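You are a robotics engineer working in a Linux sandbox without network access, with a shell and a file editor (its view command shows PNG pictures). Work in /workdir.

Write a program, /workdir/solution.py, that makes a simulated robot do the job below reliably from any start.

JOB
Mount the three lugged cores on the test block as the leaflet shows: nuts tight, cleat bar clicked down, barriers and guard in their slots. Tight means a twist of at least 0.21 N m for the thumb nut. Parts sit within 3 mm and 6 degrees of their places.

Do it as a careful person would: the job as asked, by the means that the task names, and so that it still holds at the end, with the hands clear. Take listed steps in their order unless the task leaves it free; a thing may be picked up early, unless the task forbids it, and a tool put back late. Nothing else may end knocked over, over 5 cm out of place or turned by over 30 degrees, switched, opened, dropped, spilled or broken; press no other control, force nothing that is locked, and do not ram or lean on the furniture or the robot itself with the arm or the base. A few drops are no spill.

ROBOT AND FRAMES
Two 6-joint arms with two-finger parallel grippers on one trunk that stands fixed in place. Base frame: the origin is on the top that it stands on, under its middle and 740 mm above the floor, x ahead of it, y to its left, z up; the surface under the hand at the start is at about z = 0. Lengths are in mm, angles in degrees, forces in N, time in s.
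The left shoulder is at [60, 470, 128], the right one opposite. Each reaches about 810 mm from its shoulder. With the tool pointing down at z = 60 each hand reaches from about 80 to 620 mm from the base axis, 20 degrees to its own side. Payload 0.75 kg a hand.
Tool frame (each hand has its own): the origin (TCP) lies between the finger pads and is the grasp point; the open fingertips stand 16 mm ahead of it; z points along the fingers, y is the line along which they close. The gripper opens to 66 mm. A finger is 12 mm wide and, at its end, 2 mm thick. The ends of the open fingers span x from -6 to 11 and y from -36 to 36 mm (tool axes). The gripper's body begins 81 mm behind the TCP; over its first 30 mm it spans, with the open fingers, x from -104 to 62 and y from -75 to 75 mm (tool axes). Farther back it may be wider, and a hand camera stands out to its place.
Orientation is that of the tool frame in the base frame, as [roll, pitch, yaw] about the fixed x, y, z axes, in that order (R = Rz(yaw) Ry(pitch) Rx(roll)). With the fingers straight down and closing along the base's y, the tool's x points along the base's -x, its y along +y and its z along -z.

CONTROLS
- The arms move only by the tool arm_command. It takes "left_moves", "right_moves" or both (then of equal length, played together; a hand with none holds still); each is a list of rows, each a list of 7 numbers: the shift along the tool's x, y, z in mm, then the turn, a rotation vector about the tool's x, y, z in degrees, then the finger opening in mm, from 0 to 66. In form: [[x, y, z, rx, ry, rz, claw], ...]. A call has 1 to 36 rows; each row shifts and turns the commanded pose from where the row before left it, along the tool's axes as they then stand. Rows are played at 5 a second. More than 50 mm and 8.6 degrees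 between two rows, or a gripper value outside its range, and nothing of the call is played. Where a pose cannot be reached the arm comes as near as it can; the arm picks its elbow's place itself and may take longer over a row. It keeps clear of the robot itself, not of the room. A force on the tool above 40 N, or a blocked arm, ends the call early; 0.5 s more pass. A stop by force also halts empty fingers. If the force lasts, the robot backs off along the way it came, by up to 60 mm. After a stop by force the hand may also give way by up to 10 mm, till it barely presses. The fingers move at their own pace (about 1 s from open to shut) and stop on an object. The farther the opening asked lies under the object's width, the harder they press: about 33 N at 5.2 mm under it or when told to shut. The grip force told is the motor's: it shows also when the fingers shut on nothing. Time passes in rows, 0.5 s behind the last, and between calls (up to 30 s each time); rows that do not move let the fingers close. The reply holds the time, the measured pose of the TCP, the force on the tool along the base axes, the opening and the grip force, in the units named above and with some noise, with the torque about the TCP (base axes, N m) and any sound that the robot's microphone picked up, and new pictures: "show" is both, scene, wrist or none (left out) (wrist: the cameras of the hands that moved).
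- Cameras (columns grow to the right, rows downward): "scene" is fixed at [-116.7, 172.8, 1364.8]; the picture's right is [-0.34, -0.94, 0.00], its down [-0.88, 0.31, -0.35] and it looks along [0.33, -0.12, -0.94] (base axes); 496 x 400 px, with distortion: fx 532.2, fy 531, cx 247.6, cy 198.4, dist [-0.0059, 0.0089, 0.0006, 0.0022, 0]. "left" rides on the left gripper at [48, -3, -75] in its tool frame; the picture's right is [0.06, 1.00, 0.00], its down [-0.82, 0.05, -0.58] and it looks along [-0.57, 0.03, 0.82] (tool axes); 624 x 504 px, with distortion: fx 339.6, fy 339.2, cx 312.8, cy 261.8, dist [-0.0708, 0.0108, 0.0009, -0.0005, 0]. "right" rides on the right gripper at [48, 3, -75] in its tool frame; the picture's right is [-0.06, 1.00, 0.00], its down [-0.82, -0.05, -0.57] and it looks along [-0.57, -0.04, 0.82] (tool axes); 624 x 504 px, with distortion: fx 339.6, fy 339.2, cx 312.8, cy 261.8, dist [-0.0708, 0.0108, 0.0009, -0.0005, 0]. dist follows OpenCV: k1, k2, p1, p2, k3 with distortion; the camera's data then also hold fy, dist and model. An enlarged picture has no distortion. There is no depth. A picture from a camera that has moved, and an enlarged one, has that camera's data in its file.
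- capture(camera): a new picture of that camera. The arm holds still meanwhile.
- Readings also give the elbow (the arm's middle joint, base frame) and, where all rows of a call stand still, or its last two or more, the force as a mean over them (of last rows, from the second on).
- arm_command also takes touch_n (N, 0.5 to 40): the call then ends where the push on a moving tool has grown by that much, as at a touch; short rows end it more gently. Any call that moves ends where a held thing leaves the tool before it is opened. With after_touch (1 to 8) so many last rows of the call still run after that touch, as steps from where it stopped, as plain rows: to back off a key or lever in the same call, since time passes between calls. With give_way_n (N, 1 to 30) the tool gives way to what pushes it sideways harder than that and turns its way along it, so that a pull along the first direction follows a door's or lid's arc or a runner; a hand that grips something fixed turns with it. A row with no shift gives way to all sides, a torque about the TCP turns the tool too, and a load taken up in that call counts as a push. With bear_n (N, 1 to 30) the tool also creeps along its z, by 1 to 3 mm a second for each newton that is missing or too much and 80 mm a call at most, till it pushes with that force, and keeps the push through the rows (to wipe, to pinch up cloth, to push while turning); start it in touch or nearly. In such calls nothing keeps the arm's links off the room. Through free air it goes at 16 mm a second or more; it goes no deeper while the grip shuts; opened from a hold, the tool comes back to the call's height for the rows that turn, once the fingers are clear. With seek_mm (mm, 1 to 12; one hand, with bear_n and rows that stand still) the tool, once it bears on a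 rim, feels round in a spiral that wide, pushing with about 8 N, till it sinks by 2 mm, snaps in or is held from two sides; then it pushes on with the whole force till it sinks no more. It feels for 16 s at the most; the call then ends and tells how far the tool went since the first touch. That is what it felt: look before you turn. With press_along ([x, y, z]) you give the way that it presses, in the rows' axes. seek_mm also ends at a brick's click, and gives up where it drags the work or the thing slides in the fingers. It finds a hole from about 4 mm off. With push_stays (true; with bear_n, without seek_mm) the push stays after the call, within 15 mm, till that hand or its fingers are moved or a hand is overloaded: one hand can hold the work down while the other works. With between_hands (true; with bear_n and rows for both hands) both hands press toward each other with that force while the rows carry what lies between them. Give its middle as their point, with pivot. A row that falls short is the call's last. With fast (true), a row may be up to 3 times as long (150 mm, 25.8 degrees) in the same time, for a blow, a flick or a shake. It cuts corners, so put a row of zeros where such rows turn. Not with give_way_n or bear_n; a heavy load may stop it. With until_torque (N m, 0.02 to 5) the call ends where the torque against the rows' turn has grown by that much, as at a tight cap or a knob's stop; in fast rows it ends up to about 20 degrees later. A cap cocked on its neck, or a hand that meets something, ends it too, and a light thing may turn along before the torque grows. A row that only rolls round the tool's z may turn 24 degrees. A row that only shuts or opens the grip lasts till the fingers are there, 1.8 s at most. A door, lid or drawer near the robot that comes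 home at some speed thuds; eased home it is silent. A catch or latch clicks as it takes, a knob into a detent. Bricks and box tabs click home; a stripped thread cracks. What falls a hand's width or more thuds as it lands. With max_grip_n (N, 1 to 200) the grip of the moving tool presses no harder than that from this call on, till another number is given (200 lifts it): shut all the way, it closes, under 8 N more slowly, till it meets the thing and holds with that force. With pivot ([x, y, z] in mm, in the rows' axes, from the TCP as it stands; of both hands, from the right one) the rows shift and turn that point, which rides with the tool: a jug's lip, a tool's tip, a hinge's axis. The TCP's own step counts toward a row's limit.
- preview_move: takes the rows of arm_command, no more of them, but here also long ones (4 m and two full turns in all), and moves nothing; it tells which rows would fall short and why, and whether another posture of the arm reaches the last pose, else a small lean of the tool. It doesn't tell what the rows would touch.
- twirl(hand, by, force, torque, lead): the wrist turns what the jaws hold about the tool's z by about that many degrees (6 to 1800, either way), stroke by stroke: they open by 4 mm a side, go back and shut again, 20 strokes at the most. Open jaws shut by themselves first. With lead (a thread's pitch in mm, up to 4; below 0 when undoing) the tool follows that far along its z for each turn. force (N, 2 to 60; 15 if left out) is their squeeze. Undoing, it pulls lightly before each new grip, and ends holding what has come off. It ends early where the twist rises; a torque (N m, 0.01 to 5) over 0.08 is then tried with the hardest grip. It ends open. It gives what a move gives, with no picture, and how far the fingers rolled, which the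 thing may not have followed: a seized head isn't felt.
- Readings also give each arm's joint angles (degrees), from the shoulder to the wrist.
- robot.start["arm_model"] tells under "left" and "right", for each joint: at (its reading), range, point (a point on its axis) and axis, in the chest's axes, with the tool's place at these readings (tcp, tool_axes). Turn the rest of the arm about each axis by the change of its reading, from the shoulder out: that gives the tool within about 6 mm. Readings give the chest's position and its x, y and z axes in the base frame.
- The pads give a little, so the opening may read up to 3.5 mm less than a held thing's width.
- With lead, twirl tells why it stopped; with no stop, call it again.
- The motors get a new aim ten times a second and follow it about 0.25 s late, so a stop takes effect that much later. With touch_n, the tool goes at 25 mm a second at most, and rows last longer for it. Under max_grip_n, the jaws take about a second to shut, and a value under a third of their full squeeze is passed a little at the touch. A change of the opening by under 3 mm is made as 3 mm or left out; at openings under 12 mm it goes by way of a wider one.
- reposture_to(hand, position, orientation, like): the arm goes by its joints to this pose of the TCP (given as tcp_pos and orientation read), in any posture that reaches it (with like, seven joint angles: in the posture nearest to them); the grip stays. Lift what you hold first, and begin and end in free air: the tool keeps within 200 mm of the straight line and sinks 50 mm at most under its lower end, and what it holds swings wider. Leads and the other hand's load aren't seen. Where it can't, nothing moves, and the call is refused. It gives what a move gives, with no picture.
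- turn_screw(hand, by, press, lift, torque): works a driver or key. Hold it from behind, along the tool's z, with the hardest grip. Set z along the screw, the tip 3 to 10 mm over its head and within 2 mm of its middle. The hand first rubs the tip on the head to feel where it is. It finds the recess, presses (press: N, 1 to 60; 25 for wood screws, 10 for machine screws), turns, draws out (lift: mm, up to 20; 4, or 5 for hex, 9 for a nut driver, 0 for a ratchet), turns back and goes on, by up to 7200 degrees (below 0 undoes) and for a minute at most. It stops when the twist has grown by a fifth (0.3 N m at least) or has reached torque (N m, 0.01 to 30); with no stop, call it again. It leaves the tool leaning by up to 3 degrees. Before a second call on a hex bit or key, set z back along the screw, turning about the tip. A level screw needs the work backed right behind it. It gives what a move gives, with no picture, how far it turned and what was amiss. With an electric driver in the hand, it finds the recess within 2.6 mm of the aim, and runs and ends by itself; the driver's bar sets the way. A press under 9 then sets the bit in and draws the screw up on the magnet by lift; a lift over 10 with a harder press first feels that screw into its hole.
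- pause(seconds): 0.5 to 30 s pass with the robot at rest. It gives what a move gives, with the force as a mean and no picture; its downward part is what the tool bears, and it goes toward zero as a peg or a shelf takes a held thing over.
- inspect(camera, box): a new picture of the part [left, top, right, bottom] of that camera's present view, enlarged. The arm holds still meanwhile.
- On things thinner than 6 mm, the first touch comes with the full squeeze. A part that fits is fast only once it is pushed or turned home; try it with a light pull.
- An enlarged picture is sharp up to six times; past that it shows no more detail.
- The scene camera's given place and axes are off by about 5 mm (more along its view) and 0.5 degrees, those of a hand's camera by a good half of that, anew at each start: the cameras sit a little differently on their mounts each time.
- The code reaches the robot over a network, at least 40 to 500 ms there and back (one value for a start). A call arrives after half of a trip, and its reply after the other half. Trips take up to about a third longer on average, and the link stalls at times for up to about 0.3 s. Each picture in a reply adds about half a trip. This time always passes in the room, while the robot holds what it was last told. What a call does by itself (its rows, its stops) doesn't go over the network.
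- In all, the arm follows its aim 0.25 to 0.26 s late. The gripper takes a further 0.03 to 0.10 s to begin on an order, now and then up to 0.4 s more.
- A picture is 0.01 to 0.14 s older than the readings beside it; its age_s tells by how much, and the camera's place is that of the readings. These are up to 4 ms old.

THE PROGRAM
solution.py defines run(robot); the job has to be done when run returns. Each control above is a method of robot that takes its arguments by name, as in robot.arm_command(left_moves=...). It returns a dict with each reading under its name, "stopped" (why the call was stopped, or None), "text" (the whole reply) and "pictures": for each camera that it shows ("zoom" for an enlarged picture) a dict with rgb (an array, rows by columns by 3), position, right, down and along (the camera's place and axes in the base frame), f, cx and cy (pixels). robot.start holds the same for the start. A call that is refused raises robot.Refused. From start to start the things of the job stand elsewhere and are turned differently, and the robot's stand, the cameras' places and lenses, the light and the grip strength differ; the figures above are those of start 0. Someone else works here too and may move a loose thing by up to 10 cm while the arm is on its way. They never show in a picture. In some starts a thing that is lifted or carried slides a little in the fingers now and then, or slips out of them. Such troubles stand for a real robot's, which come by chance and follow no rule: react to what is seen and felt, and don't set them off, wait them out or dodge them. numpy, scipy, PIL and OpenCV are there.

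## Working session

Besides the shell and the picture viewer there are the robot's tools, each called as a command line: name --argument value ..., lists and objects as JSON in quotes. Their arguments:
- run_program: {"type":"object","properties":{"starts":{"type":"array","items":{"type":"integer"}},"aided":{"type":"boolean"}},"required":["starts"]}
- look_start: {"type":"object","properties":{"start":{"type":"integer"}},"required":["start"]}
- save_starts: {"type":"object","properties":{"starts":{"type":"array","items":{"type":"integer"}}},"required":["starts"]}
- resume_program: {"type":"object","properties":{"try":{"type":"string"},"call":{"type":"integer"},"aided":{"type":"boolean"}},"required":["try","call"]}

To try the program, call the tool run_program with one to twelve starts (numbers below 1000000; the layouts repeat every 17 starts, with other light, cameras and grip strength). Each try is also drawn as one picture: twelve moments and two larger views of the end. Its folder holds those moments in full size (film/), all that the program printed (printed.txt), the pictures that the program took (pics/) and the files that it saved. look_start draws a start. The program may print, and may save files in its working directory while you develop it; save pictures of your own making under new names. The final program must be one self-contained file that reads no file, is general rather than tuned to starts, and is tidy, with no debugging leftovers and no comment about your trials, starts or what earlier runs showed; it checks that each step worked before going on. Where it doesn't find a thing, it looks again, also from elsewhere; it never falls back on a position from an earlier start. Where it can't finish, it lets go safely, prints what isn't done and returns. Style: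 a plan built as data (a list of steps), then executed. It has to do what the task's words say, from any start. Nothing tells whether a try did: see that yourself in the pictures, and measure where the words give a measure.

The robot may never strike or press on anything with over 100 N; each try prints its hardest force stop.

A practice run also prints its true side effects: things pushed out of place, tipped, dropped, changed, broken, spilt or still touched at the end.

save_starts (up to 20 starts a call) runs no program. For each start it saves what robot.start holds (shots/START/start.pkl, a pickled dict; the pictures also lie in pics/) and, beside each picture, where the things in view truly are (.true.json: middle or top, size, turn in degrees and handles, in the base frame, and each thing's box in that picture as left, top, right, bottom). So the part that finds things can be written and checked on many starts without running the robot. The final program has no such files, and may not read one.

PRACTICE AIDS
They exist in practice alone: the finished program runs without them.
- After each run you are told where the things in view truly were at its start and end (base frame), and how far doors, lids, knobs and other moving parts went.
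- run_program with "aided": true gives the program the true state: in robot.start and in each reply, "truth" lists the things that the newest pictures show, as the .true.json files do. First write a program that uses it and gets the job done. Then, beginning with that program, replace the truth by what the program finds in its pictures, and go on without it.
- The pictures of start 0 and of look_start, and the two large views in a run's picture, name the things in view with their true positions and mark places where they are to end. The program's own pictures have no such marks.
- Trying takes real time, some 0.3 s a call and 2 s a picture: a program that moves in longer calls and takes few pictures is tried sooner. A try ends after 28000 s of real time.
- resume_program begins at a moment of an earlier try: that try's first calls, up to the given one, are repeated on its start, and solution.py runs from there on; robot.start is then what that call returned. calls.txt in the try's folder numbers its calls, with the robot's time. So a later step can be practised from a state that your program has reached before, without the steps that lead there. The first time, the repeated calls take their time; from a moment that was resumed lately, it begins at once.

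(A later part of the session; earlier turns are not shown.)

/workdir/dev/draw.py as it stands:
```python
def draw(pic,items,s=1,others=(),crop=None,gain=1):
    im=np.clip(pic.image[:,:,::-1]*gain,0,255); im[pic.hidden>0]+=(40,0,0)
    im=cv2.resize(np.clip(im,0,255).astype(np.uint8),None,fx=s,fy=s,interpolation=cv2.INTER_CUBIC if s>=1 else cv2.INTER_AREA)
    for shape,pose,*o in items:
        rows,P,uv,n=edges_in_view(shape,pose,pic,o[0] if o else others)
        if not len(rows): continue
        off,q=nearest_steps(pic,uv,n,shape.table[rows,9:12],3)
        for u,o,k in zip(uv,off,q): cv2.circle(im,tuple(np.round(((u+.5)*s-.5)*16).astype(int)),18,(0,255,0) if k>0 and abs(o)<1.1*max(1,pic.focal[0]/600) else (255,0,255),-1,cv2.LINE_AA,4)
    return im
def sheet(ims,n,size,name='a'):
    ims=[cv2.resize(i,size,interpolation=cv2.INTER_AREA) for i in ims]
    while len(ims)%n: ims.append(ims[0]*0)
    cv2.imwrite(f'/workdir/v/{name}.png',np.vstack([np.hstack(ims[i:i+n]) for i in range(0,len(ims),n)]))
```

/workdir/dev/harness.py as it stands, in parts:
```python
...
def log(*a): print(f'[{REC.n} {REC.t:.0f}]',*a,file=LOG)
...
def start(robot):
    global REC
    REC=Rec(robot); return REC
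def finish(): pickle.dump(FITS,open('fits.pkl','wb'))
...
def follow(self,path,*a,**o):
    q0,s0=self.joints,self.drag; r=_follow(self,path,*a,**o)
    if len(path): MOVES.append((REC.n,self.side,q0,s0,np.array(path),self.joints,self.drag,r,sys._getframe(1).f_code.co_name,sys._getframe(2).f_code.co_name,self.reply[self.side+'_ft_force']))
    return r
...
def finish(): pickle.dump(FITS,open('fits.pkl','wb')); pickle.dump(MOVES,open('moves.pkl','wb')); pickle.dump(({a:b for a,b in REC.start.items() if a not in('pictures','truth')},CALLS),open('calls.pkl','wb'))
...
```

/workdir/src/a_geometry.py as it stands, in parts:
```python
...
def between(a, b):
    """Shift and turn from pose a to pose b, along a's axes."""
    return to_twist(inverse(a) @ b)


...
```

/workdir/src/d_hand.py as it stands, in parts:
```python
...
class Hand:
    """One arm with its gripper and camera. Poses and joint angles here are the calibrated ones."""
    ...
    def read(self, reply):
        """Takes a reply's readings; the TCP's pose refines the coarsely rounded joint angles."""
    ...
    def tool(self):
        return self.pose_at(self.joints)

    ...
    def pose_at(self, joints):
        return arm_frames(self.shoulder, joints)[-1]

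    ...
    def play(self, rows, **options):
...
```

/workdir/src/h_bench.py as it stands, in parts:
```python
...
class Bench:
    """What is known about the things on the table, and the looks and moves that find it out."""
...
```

```bash
cd /workdir; cut -c1-130 runs/026_start8/log.txt | sed 's/^\[[0-9 ]*\]//'
```

```text
 at [55.   52.08 39.61 -0.1  79.62 20.  ] [406.34  23.97  58.98]
 zero
     (0.0 0.0 0.0 0.0 0.0 0.0) dq [ 0.02  0.05 -0.01 -0.02  0.07  0.01]
     (0.0 0.0 0.0 0.0 0.0 0.0) dq [-0.    0.03  0.05 -0.   -0.03 -0.  ]
     (0.0 0.0 0.0 0.0 0.0 0.0) dq [0.   0.01 0.01 0.01 0.02 0.  ]
     (0.0 0.0 0.0 0.0 0.0 0.0) dq [ 0.01  0.02  0.02  0.   -0.    0.  ]
 tiny roll x36
     (0.0 0.0 0.0 0.0 0.0 14.0) dq [ 0.05  0.47 -0.37  0.01  0.05  0.92]
     (0.0 0.0 0.0 0.0 0.0 14.0) dq [0.05 0.04 0.09 0.12 0.16 1.28]
     (0.0 0.0 0.0 0.0 0.0 14.0) dq [ 0.04  0.03  0.01 -0.12  0.09  1.22]
 tiny z x36
     (0.0 0.0 -14.0 0.0 0.0 0.0) dq [ 0.    0.07 -0.08  0.06  0.04 -0.  ]
     (0.0 0.0 -14.0 0.0 0.0 0.0) dq [0.02 0.02 0.01 0.01 0.01 0.07]
     (0.0 0.0 -14.0 0.0 0.0 0.0) dq [ 0.01  0.01  0.01  0.   -0.    0.  ]
 zero
     (0.0 0.0 0.0 0.0 0.0 0.0) dq [0. 0. 0. 0. 0. 0.]
     (0.0 0.0 0.0 0.0 0.0 0.0) dq [ 0.    0.02 -0.03 -0.    0.01  0.  ]
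 q6
     (0.0 0.0 0.0 0.0 0.0 10.0) dq [-0.01 -0.03  0.12  0.   -0.33  0.73]
     (0.0 0.0 0.0 0.0 0.0 -10.0) dq [-0.   -0.01  0.07 -0.1  -0.03 -0.03]
     (0.0 0.0 0.0 0.0 0.0 10.0) dq [ 0.01 -0.01  0.34 -0.01 -0.34  0.3 ]
     (0.0 0.0 0.0 0.0 0.0 -10.0) dq [ 0.02 -0.03  0.07 -0.06  0.09 -0.29]
     (0.0 0.0 0.0 0.0 0.0 10.0) dq [ 0.01  0.03 -0.09  0.1   0.1   0.3 ]
     (0.0 0.0 0.0 0.0 0.0 -10.0) dq [ 0.01 -0.03  0.06  0.11 -0.04 -0.3 ]
 q5
     (12.7 -5.7 -0.0 1.6 3.6 -0.0) dq [-0.    0.01  0.01 -0.09  0.21 -0.19]
     (-12.7 5.7 -0.0 -1.6 -3.6 0.0) dq [-0.03  0.02 -0.2  -0.01  0.39 -0.01]
     (12.7 -5.7 -0.0 1.6 3.6 -0.0) dq [ 0.01 -0.01  0.   -0.01 -0.09  0.  ]
     (-12.7 5.7 -0.0 -1.6 -3.6 0.0) dq [ 0.    0.03 -0.07  0.    0.03  0.  ]
     (12.7 -5.7 -0.0 1.6 3.6 -0.0) dq [ 0.02 -0.04  0.07  0.02 -0.12  0.  ]
     (-12.7 5.7 -0.0 -1.6 -3.6 0.0) dq [ 0.02  0.04 -0.16 -0.03  0.31  0.01]
     (12.7 -5.7 -0.0 1.6 3.6 -0.0) dq [-0.01 -0.02  0.25  0.   -0.45 -0.01]
     (-12.7 5.7 -0.0 -1.6 -3.6 0.0) dq [ 0.02  0.03 -0.35 -0.    0.54 -0.03]
 q4
     (7.0 15.7 -0.1 -4.5 2.0 0.8) dq [-0.   -0.02 -0.03  0.51 -0.01  0.01]
     (-7.0 -15.7 -0.1 4.5 -2.0 -0.8) dq [-0.02  0.02  0.01 -0.35 -0.3   0.01]
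     (7.0 15.7 -0.1 -4.5 2.0 0.8) dq [ 0.01  0.03 -0.04  0.04 -0.01  0.  ]
     (-7.0 -15.7 -0.1 4.5 -2.0 -0.8) dq [-0.01  0.03 -0.08 -0.12  0.21  0.01]
     (7.0 15.7 -0.1 -4.5 2.0 0.8) dq [-0.   -0.09  0.1   0.49 -0.41  0.  ]
     (-7.0 -15.7 -0.1 4.5 -2.0 -0.8) dq [ 0.01  0.05 -0.02 -0.08  0.11 -0.03]
     (7.0 15.7 -0.1 -4.5 2.0 0.8) dq [ 0.02  0.02 -0.01 -0.09 -0.01  0.02]
     (-7.0 -15.7 -0.1 4.5 -2.0 -0.8) dq [-0.02 -0.   -0.   -0.13 -0.11 -0.  ]
 q5 slow
     (12.7 -5.7 -0.0 1.6 3.7 0.0) dq [-0.01 -0.02  0.51 -0.16 -0.03  0.02]
     (-12.7 5.7 -0.0 -1.6 -3.7 0.0) dq [-0.    0.01 -0.19 -0.03  0.35 -0.04]
     (12.7 -5.7 -0.0 1.6 3.7 0.0) dq [ 0.01 -0.05  0.09 -0.   -0.42  0.04]
     (-12.7 5.7 -0.0 -1.6 -3.7 0.0) dq [ 0.01  0.05 -0.07 -0.01  0.3  -0.03]
     (12.7 -5.7 -0.0 1.6 3.7 0.0) dq [-0.    0.01 -0.05 -0.    0.01 -0.  ]
     (-12.7 5.7 -0.0 -1.6 -3.7 0.0) dq [ 0.01  0.02 -0.07 -0.06  0.03  0.01]
     (12.7 -5.7 -0.0 1.6 3.7 0.0) dq [ 0.   -0.05  0.06  0.01 -0.27  0.04]
     (-12.7 5.7 -0.0 -1.6 -3.7 0.0) dq [-0.01  0.06 -0.08  0.    0.34 -0.04]
```

```bash
cd /workdir; cat > solution.py <<'E'
exec(open('/workdir/dev/harness.py').read())
def run(robot):
    robot=start(robot); h=Hand(robot,'right')
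    goal=np.array([55.,42,45,0,85,0])
    h.follow(list(np.linspace(h.joints,goal,25)[1:]))
    log('at',h.joints,h.tool[:3,3])
    def test(name,rowsets):
        D=[]
        for rows in rowsets:
            q=h.readings.copy(); h.play(rows); D.append(h.readings-q)
        log(name); D=np.array(D)
        for j in (1,2,4): log('  q%d'%(j+1),' '.join('%5.2f'%x for x in D[:,j]))
    Z6=np.zeros(6)
    def wrist(j,d):
        q=h.readings; e=np.zeros(6); e[j]=d; return [between(h.pose_at(q),h.pose_at(q+e)),Z6]
    test('q5 amp .4 .8 1.2 2 3',[wrist(4,s*d) for d in (.4,.8,1.2,2,3) for s in (1,-1,1,-1)])
    test('q5 stair .25',[wrist(4,d) for d in [.25]*10+[-.25]*10])
    test('pitch stair .2',[[np.r_[0,0,0,0,d,0],Z6] for d in [.2]*10+[-.2]*10])
    test('x stair .6',[[np.r_[d,0,0,0,0,0],Z6] for d in [.6]*10+[-.6]*10])
    test('q5 .4 by way of 2.4',[[wrist(4,d+2)[0],wrist(4,-2)[0],Z6] for d in (.4,-.4)*4])
    finish()
E
```

```text
(no output)
```

run_program --starts '[8]' --aided true

```text
start 8: the program ran to its end; ended at 118 s after 89 calls; force stops 0; side effects: none; picture: runs/027_start8/film.png
truly, at the start (base frame, mm): lugged core middle [370.0, 201.0, 9.0], turned -75.0 degrees; lugged core middle [332.0, 270.0, 9.0], turned -95.0 degrees; lugged core middle [207.0, 412.0, 9.0], turned 133.0 degrees; phase barrier middle [286.0, -214.0, 42.0], turned -110.0 degrees; phase barrier middle [266.0, -270.0, 42.0], turned -110.0 degrees; terminal guard middle [495.0, 391.0, 47.0], turned 74.0 degrees; thumb nut middle [204.0, -11.0, 9.0], turned 15.0 degrees; thumb nut middle [162.0, -244.0, 9.0], turned -93.0 degrees; thumb nut middle [172.0, -149.0, 9.0], turned 83.0 degrees; cleat bar middle [481.0, -97.0, 12.0], turned 71.0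 degrees; slotted plywood holder middle [276.0, -242.0, 13.0], turned -110.0 degrees; leaflet middle [665.0, -6.0, 133.0], turned -89.0 degrees
truly, at the end (base frame, mm): lugged core middle [370.0, 201.0, 9.0], turned -75.0 degrees; lugged core middle [332.0, 270.0, 9.0], turned -95.0 degrees; lugged core middle [207.0, 412.0, 9.0], turned 133.0 degrees; phase barrier middle [286.0, -214.0, 42.0], turned -110.0 degrees; phase barrier middle [266.0, -270.0, 42.0], turned -110.0 degrees; terminal guard middle [495.0, 391.0, 47.0], turned 74.0 degrees; thumb nut middle [204.0, -11.0, 9.0], turned 15.0 degrees; thumb nut middle [162.0, -244.0, 9.0], turned -93.0 degrees; thumb nut middle [172.0, -149.0, 9.0], turned 83.0 degrees; cleat bar middle [481.0, -97.0, 12.0], turned 71.0 degrees; leaflet middle [665.0, -6.0, 133.0], turned -89.0 degrees; slotted plywood holder middle [276.0, -242.0, 13.0], turned -110.0 degrees
```

```bash
cd /workdir; cut -c1-150 runs/027_start8/log.txt | sed 's/^\[[0-9 ]*\]//'
```

```text
 at [54.95 42.22 45.    0.01 84.99  0.12] [388.73  -1.36 126.81]
 q5 amp .4 .8 1.2 2 3
   q2  0.03  0.03  0.01  0.05  0.13  0.18  0.02  0.01 -0.01  0.05 -0.03  0.01 -0.00  0.05 -0.03  0.01  0.00 -0.00  0.04  0.03
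   q3  0.19  0.08  0.22 -0.01 -0.02 -0.17 -0.03  0.03  0.10 -0.09  0.23 -0.32  0.04 -0.02  0.27 -0.01  0.01  0.01 -0.04 -0.27
   q5  0.12 -0.33  0.01  0.16  0.43  0.13  0.27 -0.89  1.60 -1.10  0.43 -0.54  1.47 -1.37  0.90 -1.02  2.61 -2.79  2.89 -2.38
 q5 stair .25
   q2  0.01 -0.04  0.03  0.00  0.03 -0.05 -0.01  0.03 -0.00  0.02  0.00  0.01 -0.02 -0.02  0.01  0.04  0.03 -0.01  0.03 -0.02
   q3  0.02  0.30 -0.03 -0.04 -0.07  0.30  0.00  0.04 -0.01 -0.42  0.02 -0.01  0.03  0.06  0.01 -0.02 -0.06  0.01 -0.03 -0.01
   q5 -0.29 -0.39  0.56  0.68  0.03  0.31 -0.09  0.50 -0.00  0.90 -0.79  0.26 -0.84 -0.01 -0.23 -0.24  0.03 -0.59  0.11 -0.59
 pitch stair .2
   q2  0.01  0.02  0.02  0.54  0.05 -0.00  0.58  0.03  0.61  0.03  0.06 -0.00 -0.00 -0.07  0.00 -0.04  0.00 -0.07 -0.10 -0.73
   q3  0.00 -0.02 -0.07 -1.29 -0.10 -0.04 -0.99 -0.08 -1.21 -0.07 -0.11 -0.00  0.00  0.97  0.01  1.19  0.01  0.10  0.38  1.30
   q5 -0.00  0.58  0.00  1.21  0.03  0.06  1.02  0.01  1.09  0.00  0.03 -0.20  0.00 -1.44  0.01 -1.01  0.01 -0.03 -0.51 -1.08
 x stair .6
   q2 -0.09 -0.08 -0.39 -0.17 -0.14 -0.16 -0.15 -0.36 -0.05 -0.39 -0.02 -0.07  0.00  0.00 -0.02  0.00  0.01  0.04  0.23  0.26
   q3  0.24  0.09  0.82  0.18  0.34  0.34  0.25  0.68  0.03  0.84  0.00  0.00 -0.08 -0.50 -0.18 -0.33 -0.32 -0.60 -0.39 -0.51
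   q5 -0.16 -0.02 -0.40  0.01 -0.20 -0.22 -0.19 -0.29  0.01 -0.46  0.01  0.28  0.03  0.40  0.03  0.18  0.09  0.41  0.11  0.19
 q5 .4 by way of 2.4
   q2  0.61  0.01 -0.01  0.01 -0.00 -0.01  0.01  0.00
   q3 -1.27  0.20  0.30 -0.01 -0.00 -0.10  0.02 -0.03
   q5  1.31 -0.68  0.28 -0.42  0.10 -0.39  1.11 -0.82
```

```bash
cd /workdir
cat > solution.py <<'E'
exec(open('/workdir/dev/harness.py').read())
def run(robot):
    robot=start(robot); h=Hand(robot,'right')
    goal=np.array([55.,42,45,0,85,0])
    h.follow(list(np.linspace(h.joints,goal,25)[1:]))
    log('at',h.joints,h.tool[:3,3])
    def test(name,rowsets,js=(1,2,4,5)):
        D=[]
        for rows in rowsets:
            q=h.readings.copy(); h.play(rows); D.append(h.readings-q)
        log(name); D=np.array(D)
        for j in js: log('  q%d'%(j+1),' '.join('%5.2f'%x for x in D[:,j]))
    Z6=np.zeros(6)
    def wrist(j,d):
        q=h.readings; e=np.zeros(6); e[j]=d; return between(h.pose_at(q),h.pose_at(q+e))
    def fl(a,z=0): return [np.r_[0,0,-z,0,0,a],np.r_[0,0,z,0,0,-a],Z6]
    test('pitch stair .2 flush .7',[[np.r_[0,0,0,0,d,0]]+fl(.7) for d in [.2]*12+[-.2]*8])
    test('pitch stair .2 flush 1.2',[[np.r_[0,0,0,0,d,0]]+fl(1.2) for d in [-.2]*8+[.2]*12])
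    test('q5 stair .2 flush 1.2',[[wrist(4,d)]+fl(1.2) for d in [.2]*10+[-.2]*10])
    test('x stair .2 flush 1.2',[[np.r_[d,0,0,0,0,0]]+fl(1.2) for d in [.2]*22])
    test('x stair .2 flush 1.2 z',[[np.r_[d,0,0,0,0,0]]+fl(1.2,.8) for d in [.2]*16])
    test('roll stair .15',[[np.r_[0,0,0,0,0,d],Z6] for d in [.15]*12+[-.15]*12],(5,))
    finish()
E
```

```text
(no output)
```

run_program --starts '[8]' --aided true

```text
start 8: the program ran to its end; ended at 199 s after 123 calls; force stops 0; side effects: none; picture: runs/028_start8/film.png
truly, at the start (base frame, mm): lugged core middle [370.0, 201.0, 9.0], turned -75.0 degrees; lugged core middle [332.0, 270.0, 9.0], turned -95.0 degrees; lugged core middle [207.0, 412.0, 9.0], turned 133.0 degrees; phase barrier middle [286.0, -214.0, 42.0], turned -110.0 degrees; phase barrier middle [266.0, -270.0, 42.0], turned -110.0 degrees; terminal guard middle [495.0, 391.0, 47.0], turned 74.0 degrees; thumb nut middle [204.0, -11.0, 9.0], turned 15.0 degrees; thumb nut middle [162.0, -244.0, 9.0], turned -93.0 degrees; thumb nut middle [172.0, -149.0, 9.0], turned 83.0 degrees; cleat bar middle [481.0, -97.0, 12.0], turned 71.0 degrees; slotted plywood holder middle [276.0, -242.0, 13.0], turned -110.0 degrees; leaflet middle [665.0, -6.0, 133.0], turned -89.0 degrees
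truly, at the end (base frame, mm): lugged core middle [370.0, 201.0, 9.0], turned -75.0 degrees; lugged core middle [332.0, 270.0, 9.0], turned -95.0 degrees; lugged core middle [207.0, 412.0, 9.0], turned 133.0 degrees; phase barrier middle [286.0, -214.0, 42.0], turned -110.0 degrees; phase barrier middle [266.0, -270.0, 42.0], turned -110.0 degrees; terminal guard middle [495.0, 391.0, 47.0], turned 74.0 degrees; thumb nut middle [204.0, -11.0, 9.0], turned 15.0 degrees; thumb nut middle [162.0, -244.0, 9.0], turned -93.0 degrees; thumb nut middle [172.0, -149.0, 9.0], turned 83.0 degrees; cleat bar middle [481.0, -97.0, 12.0], turned 71.0 degrees; slotted plywood holder middle [276.0, -242.0, 13.0], turned -110.0 degrees; leaflet middle [665.0, -6.0, 133.0], turned -89.0 degrees
```

```bash
cd /workdir; cut -c1-170 runs/028_start8/log.txt | sed 's/^\[[0-9 ]*\]//'
```

```text
 at [55.02 42.18 45.29 -0.2  84.71  0.22] [388.73  -1.33 125.58]
 pitch stair .2 flush .7
   q2  0.29  0.11  0.33  0.71  0.02  0.14  0.44  0.13  0.30  0.36  0.37  0.11 -0.00  0.01 -0.02 -0.01 -0.04 -0.04 -0.59 -0.11
   q3 -0.02 -0.09 -0.29 -1.39 -0.03 -0.30 -0.84 -0.25 -0.63 -0.52 -0.93 -0.13  0.01  0.40  0.08  0.21  0.62  1.02  1.01  0.26
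   q5  0.37  0.22  0.58  0.50  0.61 -0.00  0.93 -0.03  0.76  0.55  0.78  0.18 -0.29 -0.69 -0.02 -0.39 -0.41 -0.86 -0.50 -0.34
   q6  0.00  0.01 -0.01 -0.03 -0.07 -0.03 -0.00 -0.10 -0.15  0.16 -0.09 -0.01  0.01  0.01  0.00 -0.10  0.01  0.26 -0.10 -0.10
 pitch stair .2 flush 1.2
   q2 -0.10 -0.20 -0.19 -0.48 -0.04 -0.44 -0.19  0.01 -0.05 -0.00 -0.01 -0.04  0.02  0.04  0.01  0.59  0.22  0.26  0.08  0.37
   q3  0.11  0.51  0.33  0.95  0.09  0.64  0.44  0.06  0.02 -0.32 -0.12 -0.29 -0.69 -0.22 -0.38 -1.20 -0.33 -0.50 -0.18 -0.68
   q5 -0.16 -0.40 -0.59 -0.47 -0.38 -0.25 -0.46 -0.45  0.30  0.27  0.62  0.11  0.40  0.56  0.23  1.10  0.27  0.53  0.10  0.49
   q6  0.14  0.10 -0.03  0.14 -0.13  0.11 -0.09  0.09 -0.10 -0.00 -0.00 -0.00 -0.10  0.10 -0.20  0.10  0.00  0.07 -0.00  0.05
 q5 stair .2 flush 1.2
   q2 -0.02  0.02  0.04  0.11  0.02  0.02  0.04  0.01  0.03  0.13 -0.01 -0.00 -0.05  0.03 -0.00 -0.00 -0.05  0.04 -0.01  0.02
   q3  0.02 -0.01 -0.03 -0.28 -0.01 -0.01 -0.03  0.10  0.12 -0.57  0.35  0.26  0.17 -0.10 -0.08  0.00  0.17 -0.11 -0.20  0.01
   q5 -0.25  0.28  0.10  0.51  0.38  0.18  0.40  0.09  0.21  0.62 -0.97 -0.54 -0.01  0.10 -0.58  0.00 -0.51  0.39 -0.10 -0.51
   q6 -0.11  0.09 -0.00 -0.10 -0.10  0.30 -0.10  0.00 -0.09 -0.10  0.41 -0.24  0.00 -0.10  0.20 -0.26  0.10 -0.00 -0.09  0.25
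 x stair .2 flush 1.2
   q2  0.00 -0.02 -0.04  0.01 -0.03 -0.00  0.00 -0.07 -0.00  0.02 -0.06 -0.04  0.01 -0.08 -0.04 -0.06 -0.03  0.01 -0.02 -0.04 -0.08 -0.15
   q3 -0.01  0.42  0.08 -0.01  0.43  0.09 -0.08  0.07  0.27 -0.06  0.00  0.07  0.81  0.07  0.02  0.05 -0.03  0.10 -0.04  0.17  0.19  0.37
   q5  0.10 -0.47  0.09 -0.01 -0.31  0.40  0.11 -0.37 -0.24  0.64 -0.33 -0.22 -0.30 -0.23  0.33 -0.30  0.40 -0.50  0.67 -0.22 -0.22 -0.34
   q6 -0.15 -0.13 -0.00  0.19 -0.16 -0.03  0.43 -0.10 -0.14  0.04 -0.14  0.20 -0.30  0.35 -0.14 -0.06  0.19 -0.03  0.04 -0.23 -0.10  0.34
 x stair .2 flush 1.2 z
   q2 -0.13 -0.22 -0.05 -0.03 -0.07 -0.05 -0.02 -0.04 -0.02 -0.06 -0.05 -0.14 -0.02 -0.06 -0.05 -0.01
   q3  0.13  0.38  0.01  0.02  0.09  0.07  0.02  0.07  0.03  0.20  0.07  0.42 -0.02  0.04  0.15  0.03
   q5  0.16 -0.32 -0.43  0.05 -0.02 -0.01  0.08 -0.01 -0.04 -0.13 -0.01 -0.00  0.08 -0.46 -0.05  0.12
   q6 -0.19  0.10 -0.04 -0.00  0.04 -0.00  0.06 -0.16 -0.00  0.06 -0.00 -0.10  0.03 -0.03  0.04  0.07
 roll stair .15
   q6  0.00 -0.00 -0.00  0.00  0.30  0.00 -0.00  0.20 -0.00  0.23  0.26  0.00 -0.00 -0.00  0.00  0.00  0.00 -0.30  0.00 -0.00 -0.20 -0.31 -0.00 -0.21
```

```bash
cd /workdir; ls; wc -l src/*.py; cat dev/harness.py
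```

```text
dev
pics
runs
shots
solution.py
src
start0
v
  156 src/a_geometry.py
  317 src/b_vision.py
  163 src/c_shapes.py
  202 src/d_hand.py
   99 src/e_parts.py
  118 src/f_ways.py
   38 src/g_calibration.py
  268 src/h_bench.py
   84 src/i_routes.py
  183 src/j_handling.py
   89 src/j_tighten.py
  105 src/k_job.py
 1822 total
"""dev harness: logs, overlays, checkpoints"""
import glob,pickle,json,time,sys,os,traceback
for _f in sorted(glob.glob('/workdir/src/*.py')): exec(compile(open(_f).read(),_f,'exec'))
np.set_printoptions(precision=2,suppress=True,linewidth=170)
exec(open('/workdir/dev/draw.py').read())
LOG=open('log.txt','w',buffering=1); os.makedirs('p',exist_ok=True)
class Rec:
    def __init__(s,robot): s._r=robot; s.start=robot.start; s.Refused=robot.Refused; s.n=0; s.t=0; s.truth=robot.start.get('truth'); s.npic=0
    def __getattr__(s,k):
        if k.startswith('__'): raise AttributeError(k)
        def f(**kw):
            r=getattr(s._r,k)(**kw); s.n+=1; s.t=r.get('time_s',s.t); s.truth=r.get('truth') or s.truth
            if k!='capture': CALLS.append((s.n,k,kw,{a:b for a,b in r.items() if a not in('pictures','truth')}))
            if k!='capture':
                side='left' if 'left_moves' in kw or kw.get('hand')=='left' else 'right'
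                odd=[l for l in r['text'].split('\n') if not any(l.startswith(a) for a in ('time_s','left_','right_','chest')) and 'joints allow' not in l]
                opt={a:b for a,b in kw.items() if not a.endswith('_moves') and a!='show'}
                if VERBOSE or odd and odd!=[''] or r.get('stopped'): log(f'  {k}',side,opt or '',len(kw.get(side+'_moves',[])),'STOP '+str(r['stopped']) if r.get('stopped') else '',' | '.join(odd)[:400],'F',r.get(side+'_ft_force'),'T',r.get(side+'_torque'),'w',r.get(side+'_grip_width'))
            return r
        return f
VERBOSE=False; CALLS=[]
REC=None
def log(*a): print(f'[{REC.n} {REC.t:.0f}]',*a,file=LOG)
def P(T): 
    return 'None' if T is None else '(%.1f %.1f %.1f | %.1f t%.1f)'%(*T[:3,3],yaw_of(T),tilt_of(T))
def TW(t): return '('+' '.join('%.1f'%x for x in t)+')'
def name_of(shape):
    for k in KINDS:
        if k.shape is shape: return k.name
    return 'block' if shape is BLOCK else 'fingers'
FITS=[]; LASTFIT=[None]
_fit_shape=fit_shape
def fit_shape(shape,pictures,guess,prior,reaches=(8,5,3,2),others=(),start=None):
    f=_fit_shape(shape,pictures,guess,prior,reaches,others,start)
    pic=pictures[-1]; LASTFIT[0]=f
    if not hasattr(pic,'n'): pic.n=REC.n
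    FITS.append((pic.n,name_of(shape),guess,f.pose,f.seen,f.met,[(name_of(s) if s is not LEAFLET else None,p) for s,p in others]))
    return f
_picture=Hand.picture
def picture(self,data):
    p=_picture(self,data); p.n=REC.n; os.makedirs('p',exist_ok=True)
    pickle.dump(dict(jpg=cv2.imencode('.png',np.asarray(data['rgb'],np.uint8))[1],data={k:v for k,v in data.items() if k!='rgb'},pose=p.pose,hidden=cv2.imencode('.png',p.hidden)[1],table=p.table,tool=self.tool,side=self.side,width=self.width,truth=REC.truth),open(f'p/{p.n}.pkl','wb'))
    return p
Hand.picture=picture
def wrap_log(cls,name,after=None,before=None):
    old=getattr(cls,name)
    def f(*a,**k):
        if before: before(*a,**k)
        try: r=old(*a,**k)
        except Trouble as e:
            if not getattr(e,'logged',0): log('TROUBLE in',name,':',e); e.logged=1
            raise
        if after: after(r,*a,**k)
        return r
    setattr(cls,name,f)
def start(robot):
    global REC
    REC=Rec(robot); return REC
def finish(): pickle.dump(FITS,open('fits.pkl','wb'))
wrap_log(Calibration,'add',lambda r,c,h,p,f,of_block=True: log('cal',h.side,f.met,f.seen,TW(between(c.block,f.pose)) if of_block else TW(to_twist(f.pose))))
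wrap_log(Bench,'calibrate',lambda r,b,g: log('calibrated',r,P(b.block),'from',P(g),*[TW(h.offsets) for h in b.hands]))
wrap_log(Bench,'spot',lambda r,b,part,p,g,radius=30: log('spot',part.kind.name,P(g),'->',P(r),[(f[5],f[4]) for f in FITS if f[0]==p.n and f[1]==part.kind.name]))
def _sv(p,b):
    p.n=REC.n; pickle.dump((p.image.astype(np.uint8),{k:v for k,v in p.__dict__.items() if k!='image'},b.block,b.leaflet,REC.truth),open(f'p/s{p.n}.pkl','wb'))
wrap_log(Bench,'overview',_sv)
wrap_log(Bench,'move')
wrap_log(Carry,'pick_up',before=lambda c: log('PICK',c.kind.name,c.hand.side,'grasp',TW(to_twist(c.grasp.pose)),'cost %.1f %.1f'%(c.leg.pick.cost,c.leg.drop.cost),'open',c.leg.pick.opening,c.leg.drop.opening,P(c.leg.pick.place),'->',P(c.leg.drop.place),'' if c.leg.last else 'RELAY'))
wrap_log(Carry,'sight_part',lambda r,c,place,reaches: log(' part',TW(between(place,FITS[-1][3])),FITS[-1][5],FITS[-1][4]))
wrap_log(Carry,'sight_hold',lambda r,c,p,*a: log(' hold',TW(to_twist(c.hand.held[1]@c.grasp.pose)),'px %.1f'%LASTFIT[0].pixels_from(FITS[-1][2]),FITS[-1][5],FITS[-1][4],'w',c.hand.width))
wrap_log(Carry,'sight_both',lambda r,c: log('   block',TW(between(c.bench.block,FITS[-1][3])) if c.on_block is not None else '',FITS[-1][5],FITS[-1][4],'part off',TW(between(c.place,c.pose))))
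wrap_log(Carry,'sight_from_aside',lambda r,c: log(' ASIDE bias',TW(to_twist(c.bias)),FITS[-1][1],FITS[-1][5],FITS[-1][4],'block',TW(between(c.bench.block,FITS[-2][3])),FITS[-2][5],FITS[-2][4],'pic',FITS[-1][0]))
wrap_log(Carry,'go_in',lambda r,c,e: log(' GO_IN',r,TW(between(c.place,c.pose)),'F',c.hand.reply[c.hand.side+'_ft_force']))
wrap_log(Hand,'settle',lambda r,h,pose,point=NONE,**k: log(' settled',TW(apply(h.tool,point)-apply(pose,point)),TW(between(pose,h.tool)[3:])))
wrap_log(Hand,'lower_to',lambda r,h,z,**k: log(' lowered %.1f'%(h.tool[2,3]-z),r,'F',h.reply[h.side+'_ft_force']))
def save_state(b,name):
    hs=b.hands; rb=b.robot
    st=dict(hands=[{k:v for k,v in h.__dict__.items() if k not in('robot','held','reply')} for h in hs],held=[h.held and (b.parts.index(h.held[0]),h.held[1]) for h in hs],bench={k:v for k,v in b.__dict__.items() if k not in('robot','hands','parts')},parts=[{k:v for k,v in p.__dict__.items() if k not in('kind','failed_holds')} for p in b.parts],n=REC.n)
    pickle.dump(st,open(f'state_{name}.pkl','wb')); log('STATE',name)
def load_state(robot,path):
    st=pickle.load(open(glob.glob('/workdir/runs/'+path)[0],'rb')); b=Bench.__new__(Bench); b.__dict__.update(st['bench']); b.robot=robot; b.hands=[]
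    b.parts=[Part(k) for k in KINDS for _ in range(k.count)]
    for p,d in zip(b.parts,st['parts']): p.__dict__.update(d); p.failed_holds=[]
    for d,held in zip(st['hands'],st['held']):
        h=Hand.__new__(Hand); h.__dict__.update(d); h.robot=robot; h.held=held and (b.parts[held[0]],held[1]); b.hands.append(h)
    REC.n=st['n']; return b
MOVES=[]
_follow=Hand.follow
def follow(self,path,*a,**o):
    q0,s0=self.joints,self.drag; r=_follow(self,path,*a,**o)
    if len(path): MOVES.append((REC.n,self.side,q0,s0,np.array(path),self.joints,self.drag,r,sys._getframe(1).f_code.co_name,sys._getframe(2).f_code.co_name,self.reply[self.side+'_ft_force']))
    return r
Hand.follow=follow
def finish(): pickle.dump(FITS,open('fits.pkl','wb')); pickle.dump(MOVES,open('moves.pkl','wb')); pickle.dump(({a:b for a,b in REC.start.items() if a not in('pictures','truth')},CALLS),open('calls.pkl','wb'))
def wrap_fn(name,after=None,before=None):
    old=globals()[name]
    def f(*a,**k):
        if before: before(*a,**k)
        try: r=old(*a,**k)
        except Trouble as e:
            if not getattr(e,'logged',0): log('TROUBLE in',name,':',e); e.logged=1
            raise
        if after: after(r,*a,**k)
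        return r
    globals()[name]=f
wrap_fn('mount',before=lambda b,step: log('STEP',step.name))
wrap_fn('carry_out',before=lambda b,step: save_state(b,str([s is step for s in PLAN].index(True))))
wrap_fn('check',lambda r,b,h,part,ob: log(' CHECK',part.kind.name,TW(between(b.block@ob,part.kind.nearest_turn(part.pose,b.block@ob))),FITS[-1][5],FITS[-1][4]))
wrap_log(Tightening,'run',before=lambda t: log('TIGHTEN',t.hand.side,TW(to_twist(t.grasp.pose)),t.middle,t.sweep,'h %.1f'%t.height))
TWISTS=[]
wrap_log(Tightening,'swing',lambda r,t,a,b,o,**k: TWISTS.append('%.2f'%t.hand.twist) if o==0 else None)
wrap_log(Tightening,'draw_tight',lambda r,t: (log(' tight',r,'h %.1f fr %.2f'%(t.height,np.median(t.frictions)),*TWISTS),TWISTS.clear()),before=lambda t: TWISTS.append('|'))
wrap_log(Hand,'press',lambda r,h,n,**k: log(' pressed',n,P(h.tool),h.reply[h.side+'_ft_force']))
_run=run
def run(robot,state=None):
    global PLAN
    robot=start(robot)
    try:
        if state:
            b=load_state(robot,state)
            for step in PLAN[int(state.split('_')[-1][:-4]):]: carry_out(b,step)
        else: _run(robot)
    except Trouble as e: log('END',e)
    except Exception: log(traceback.format_exc()); raise
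    finally: log('FINISHED'); finish()
```

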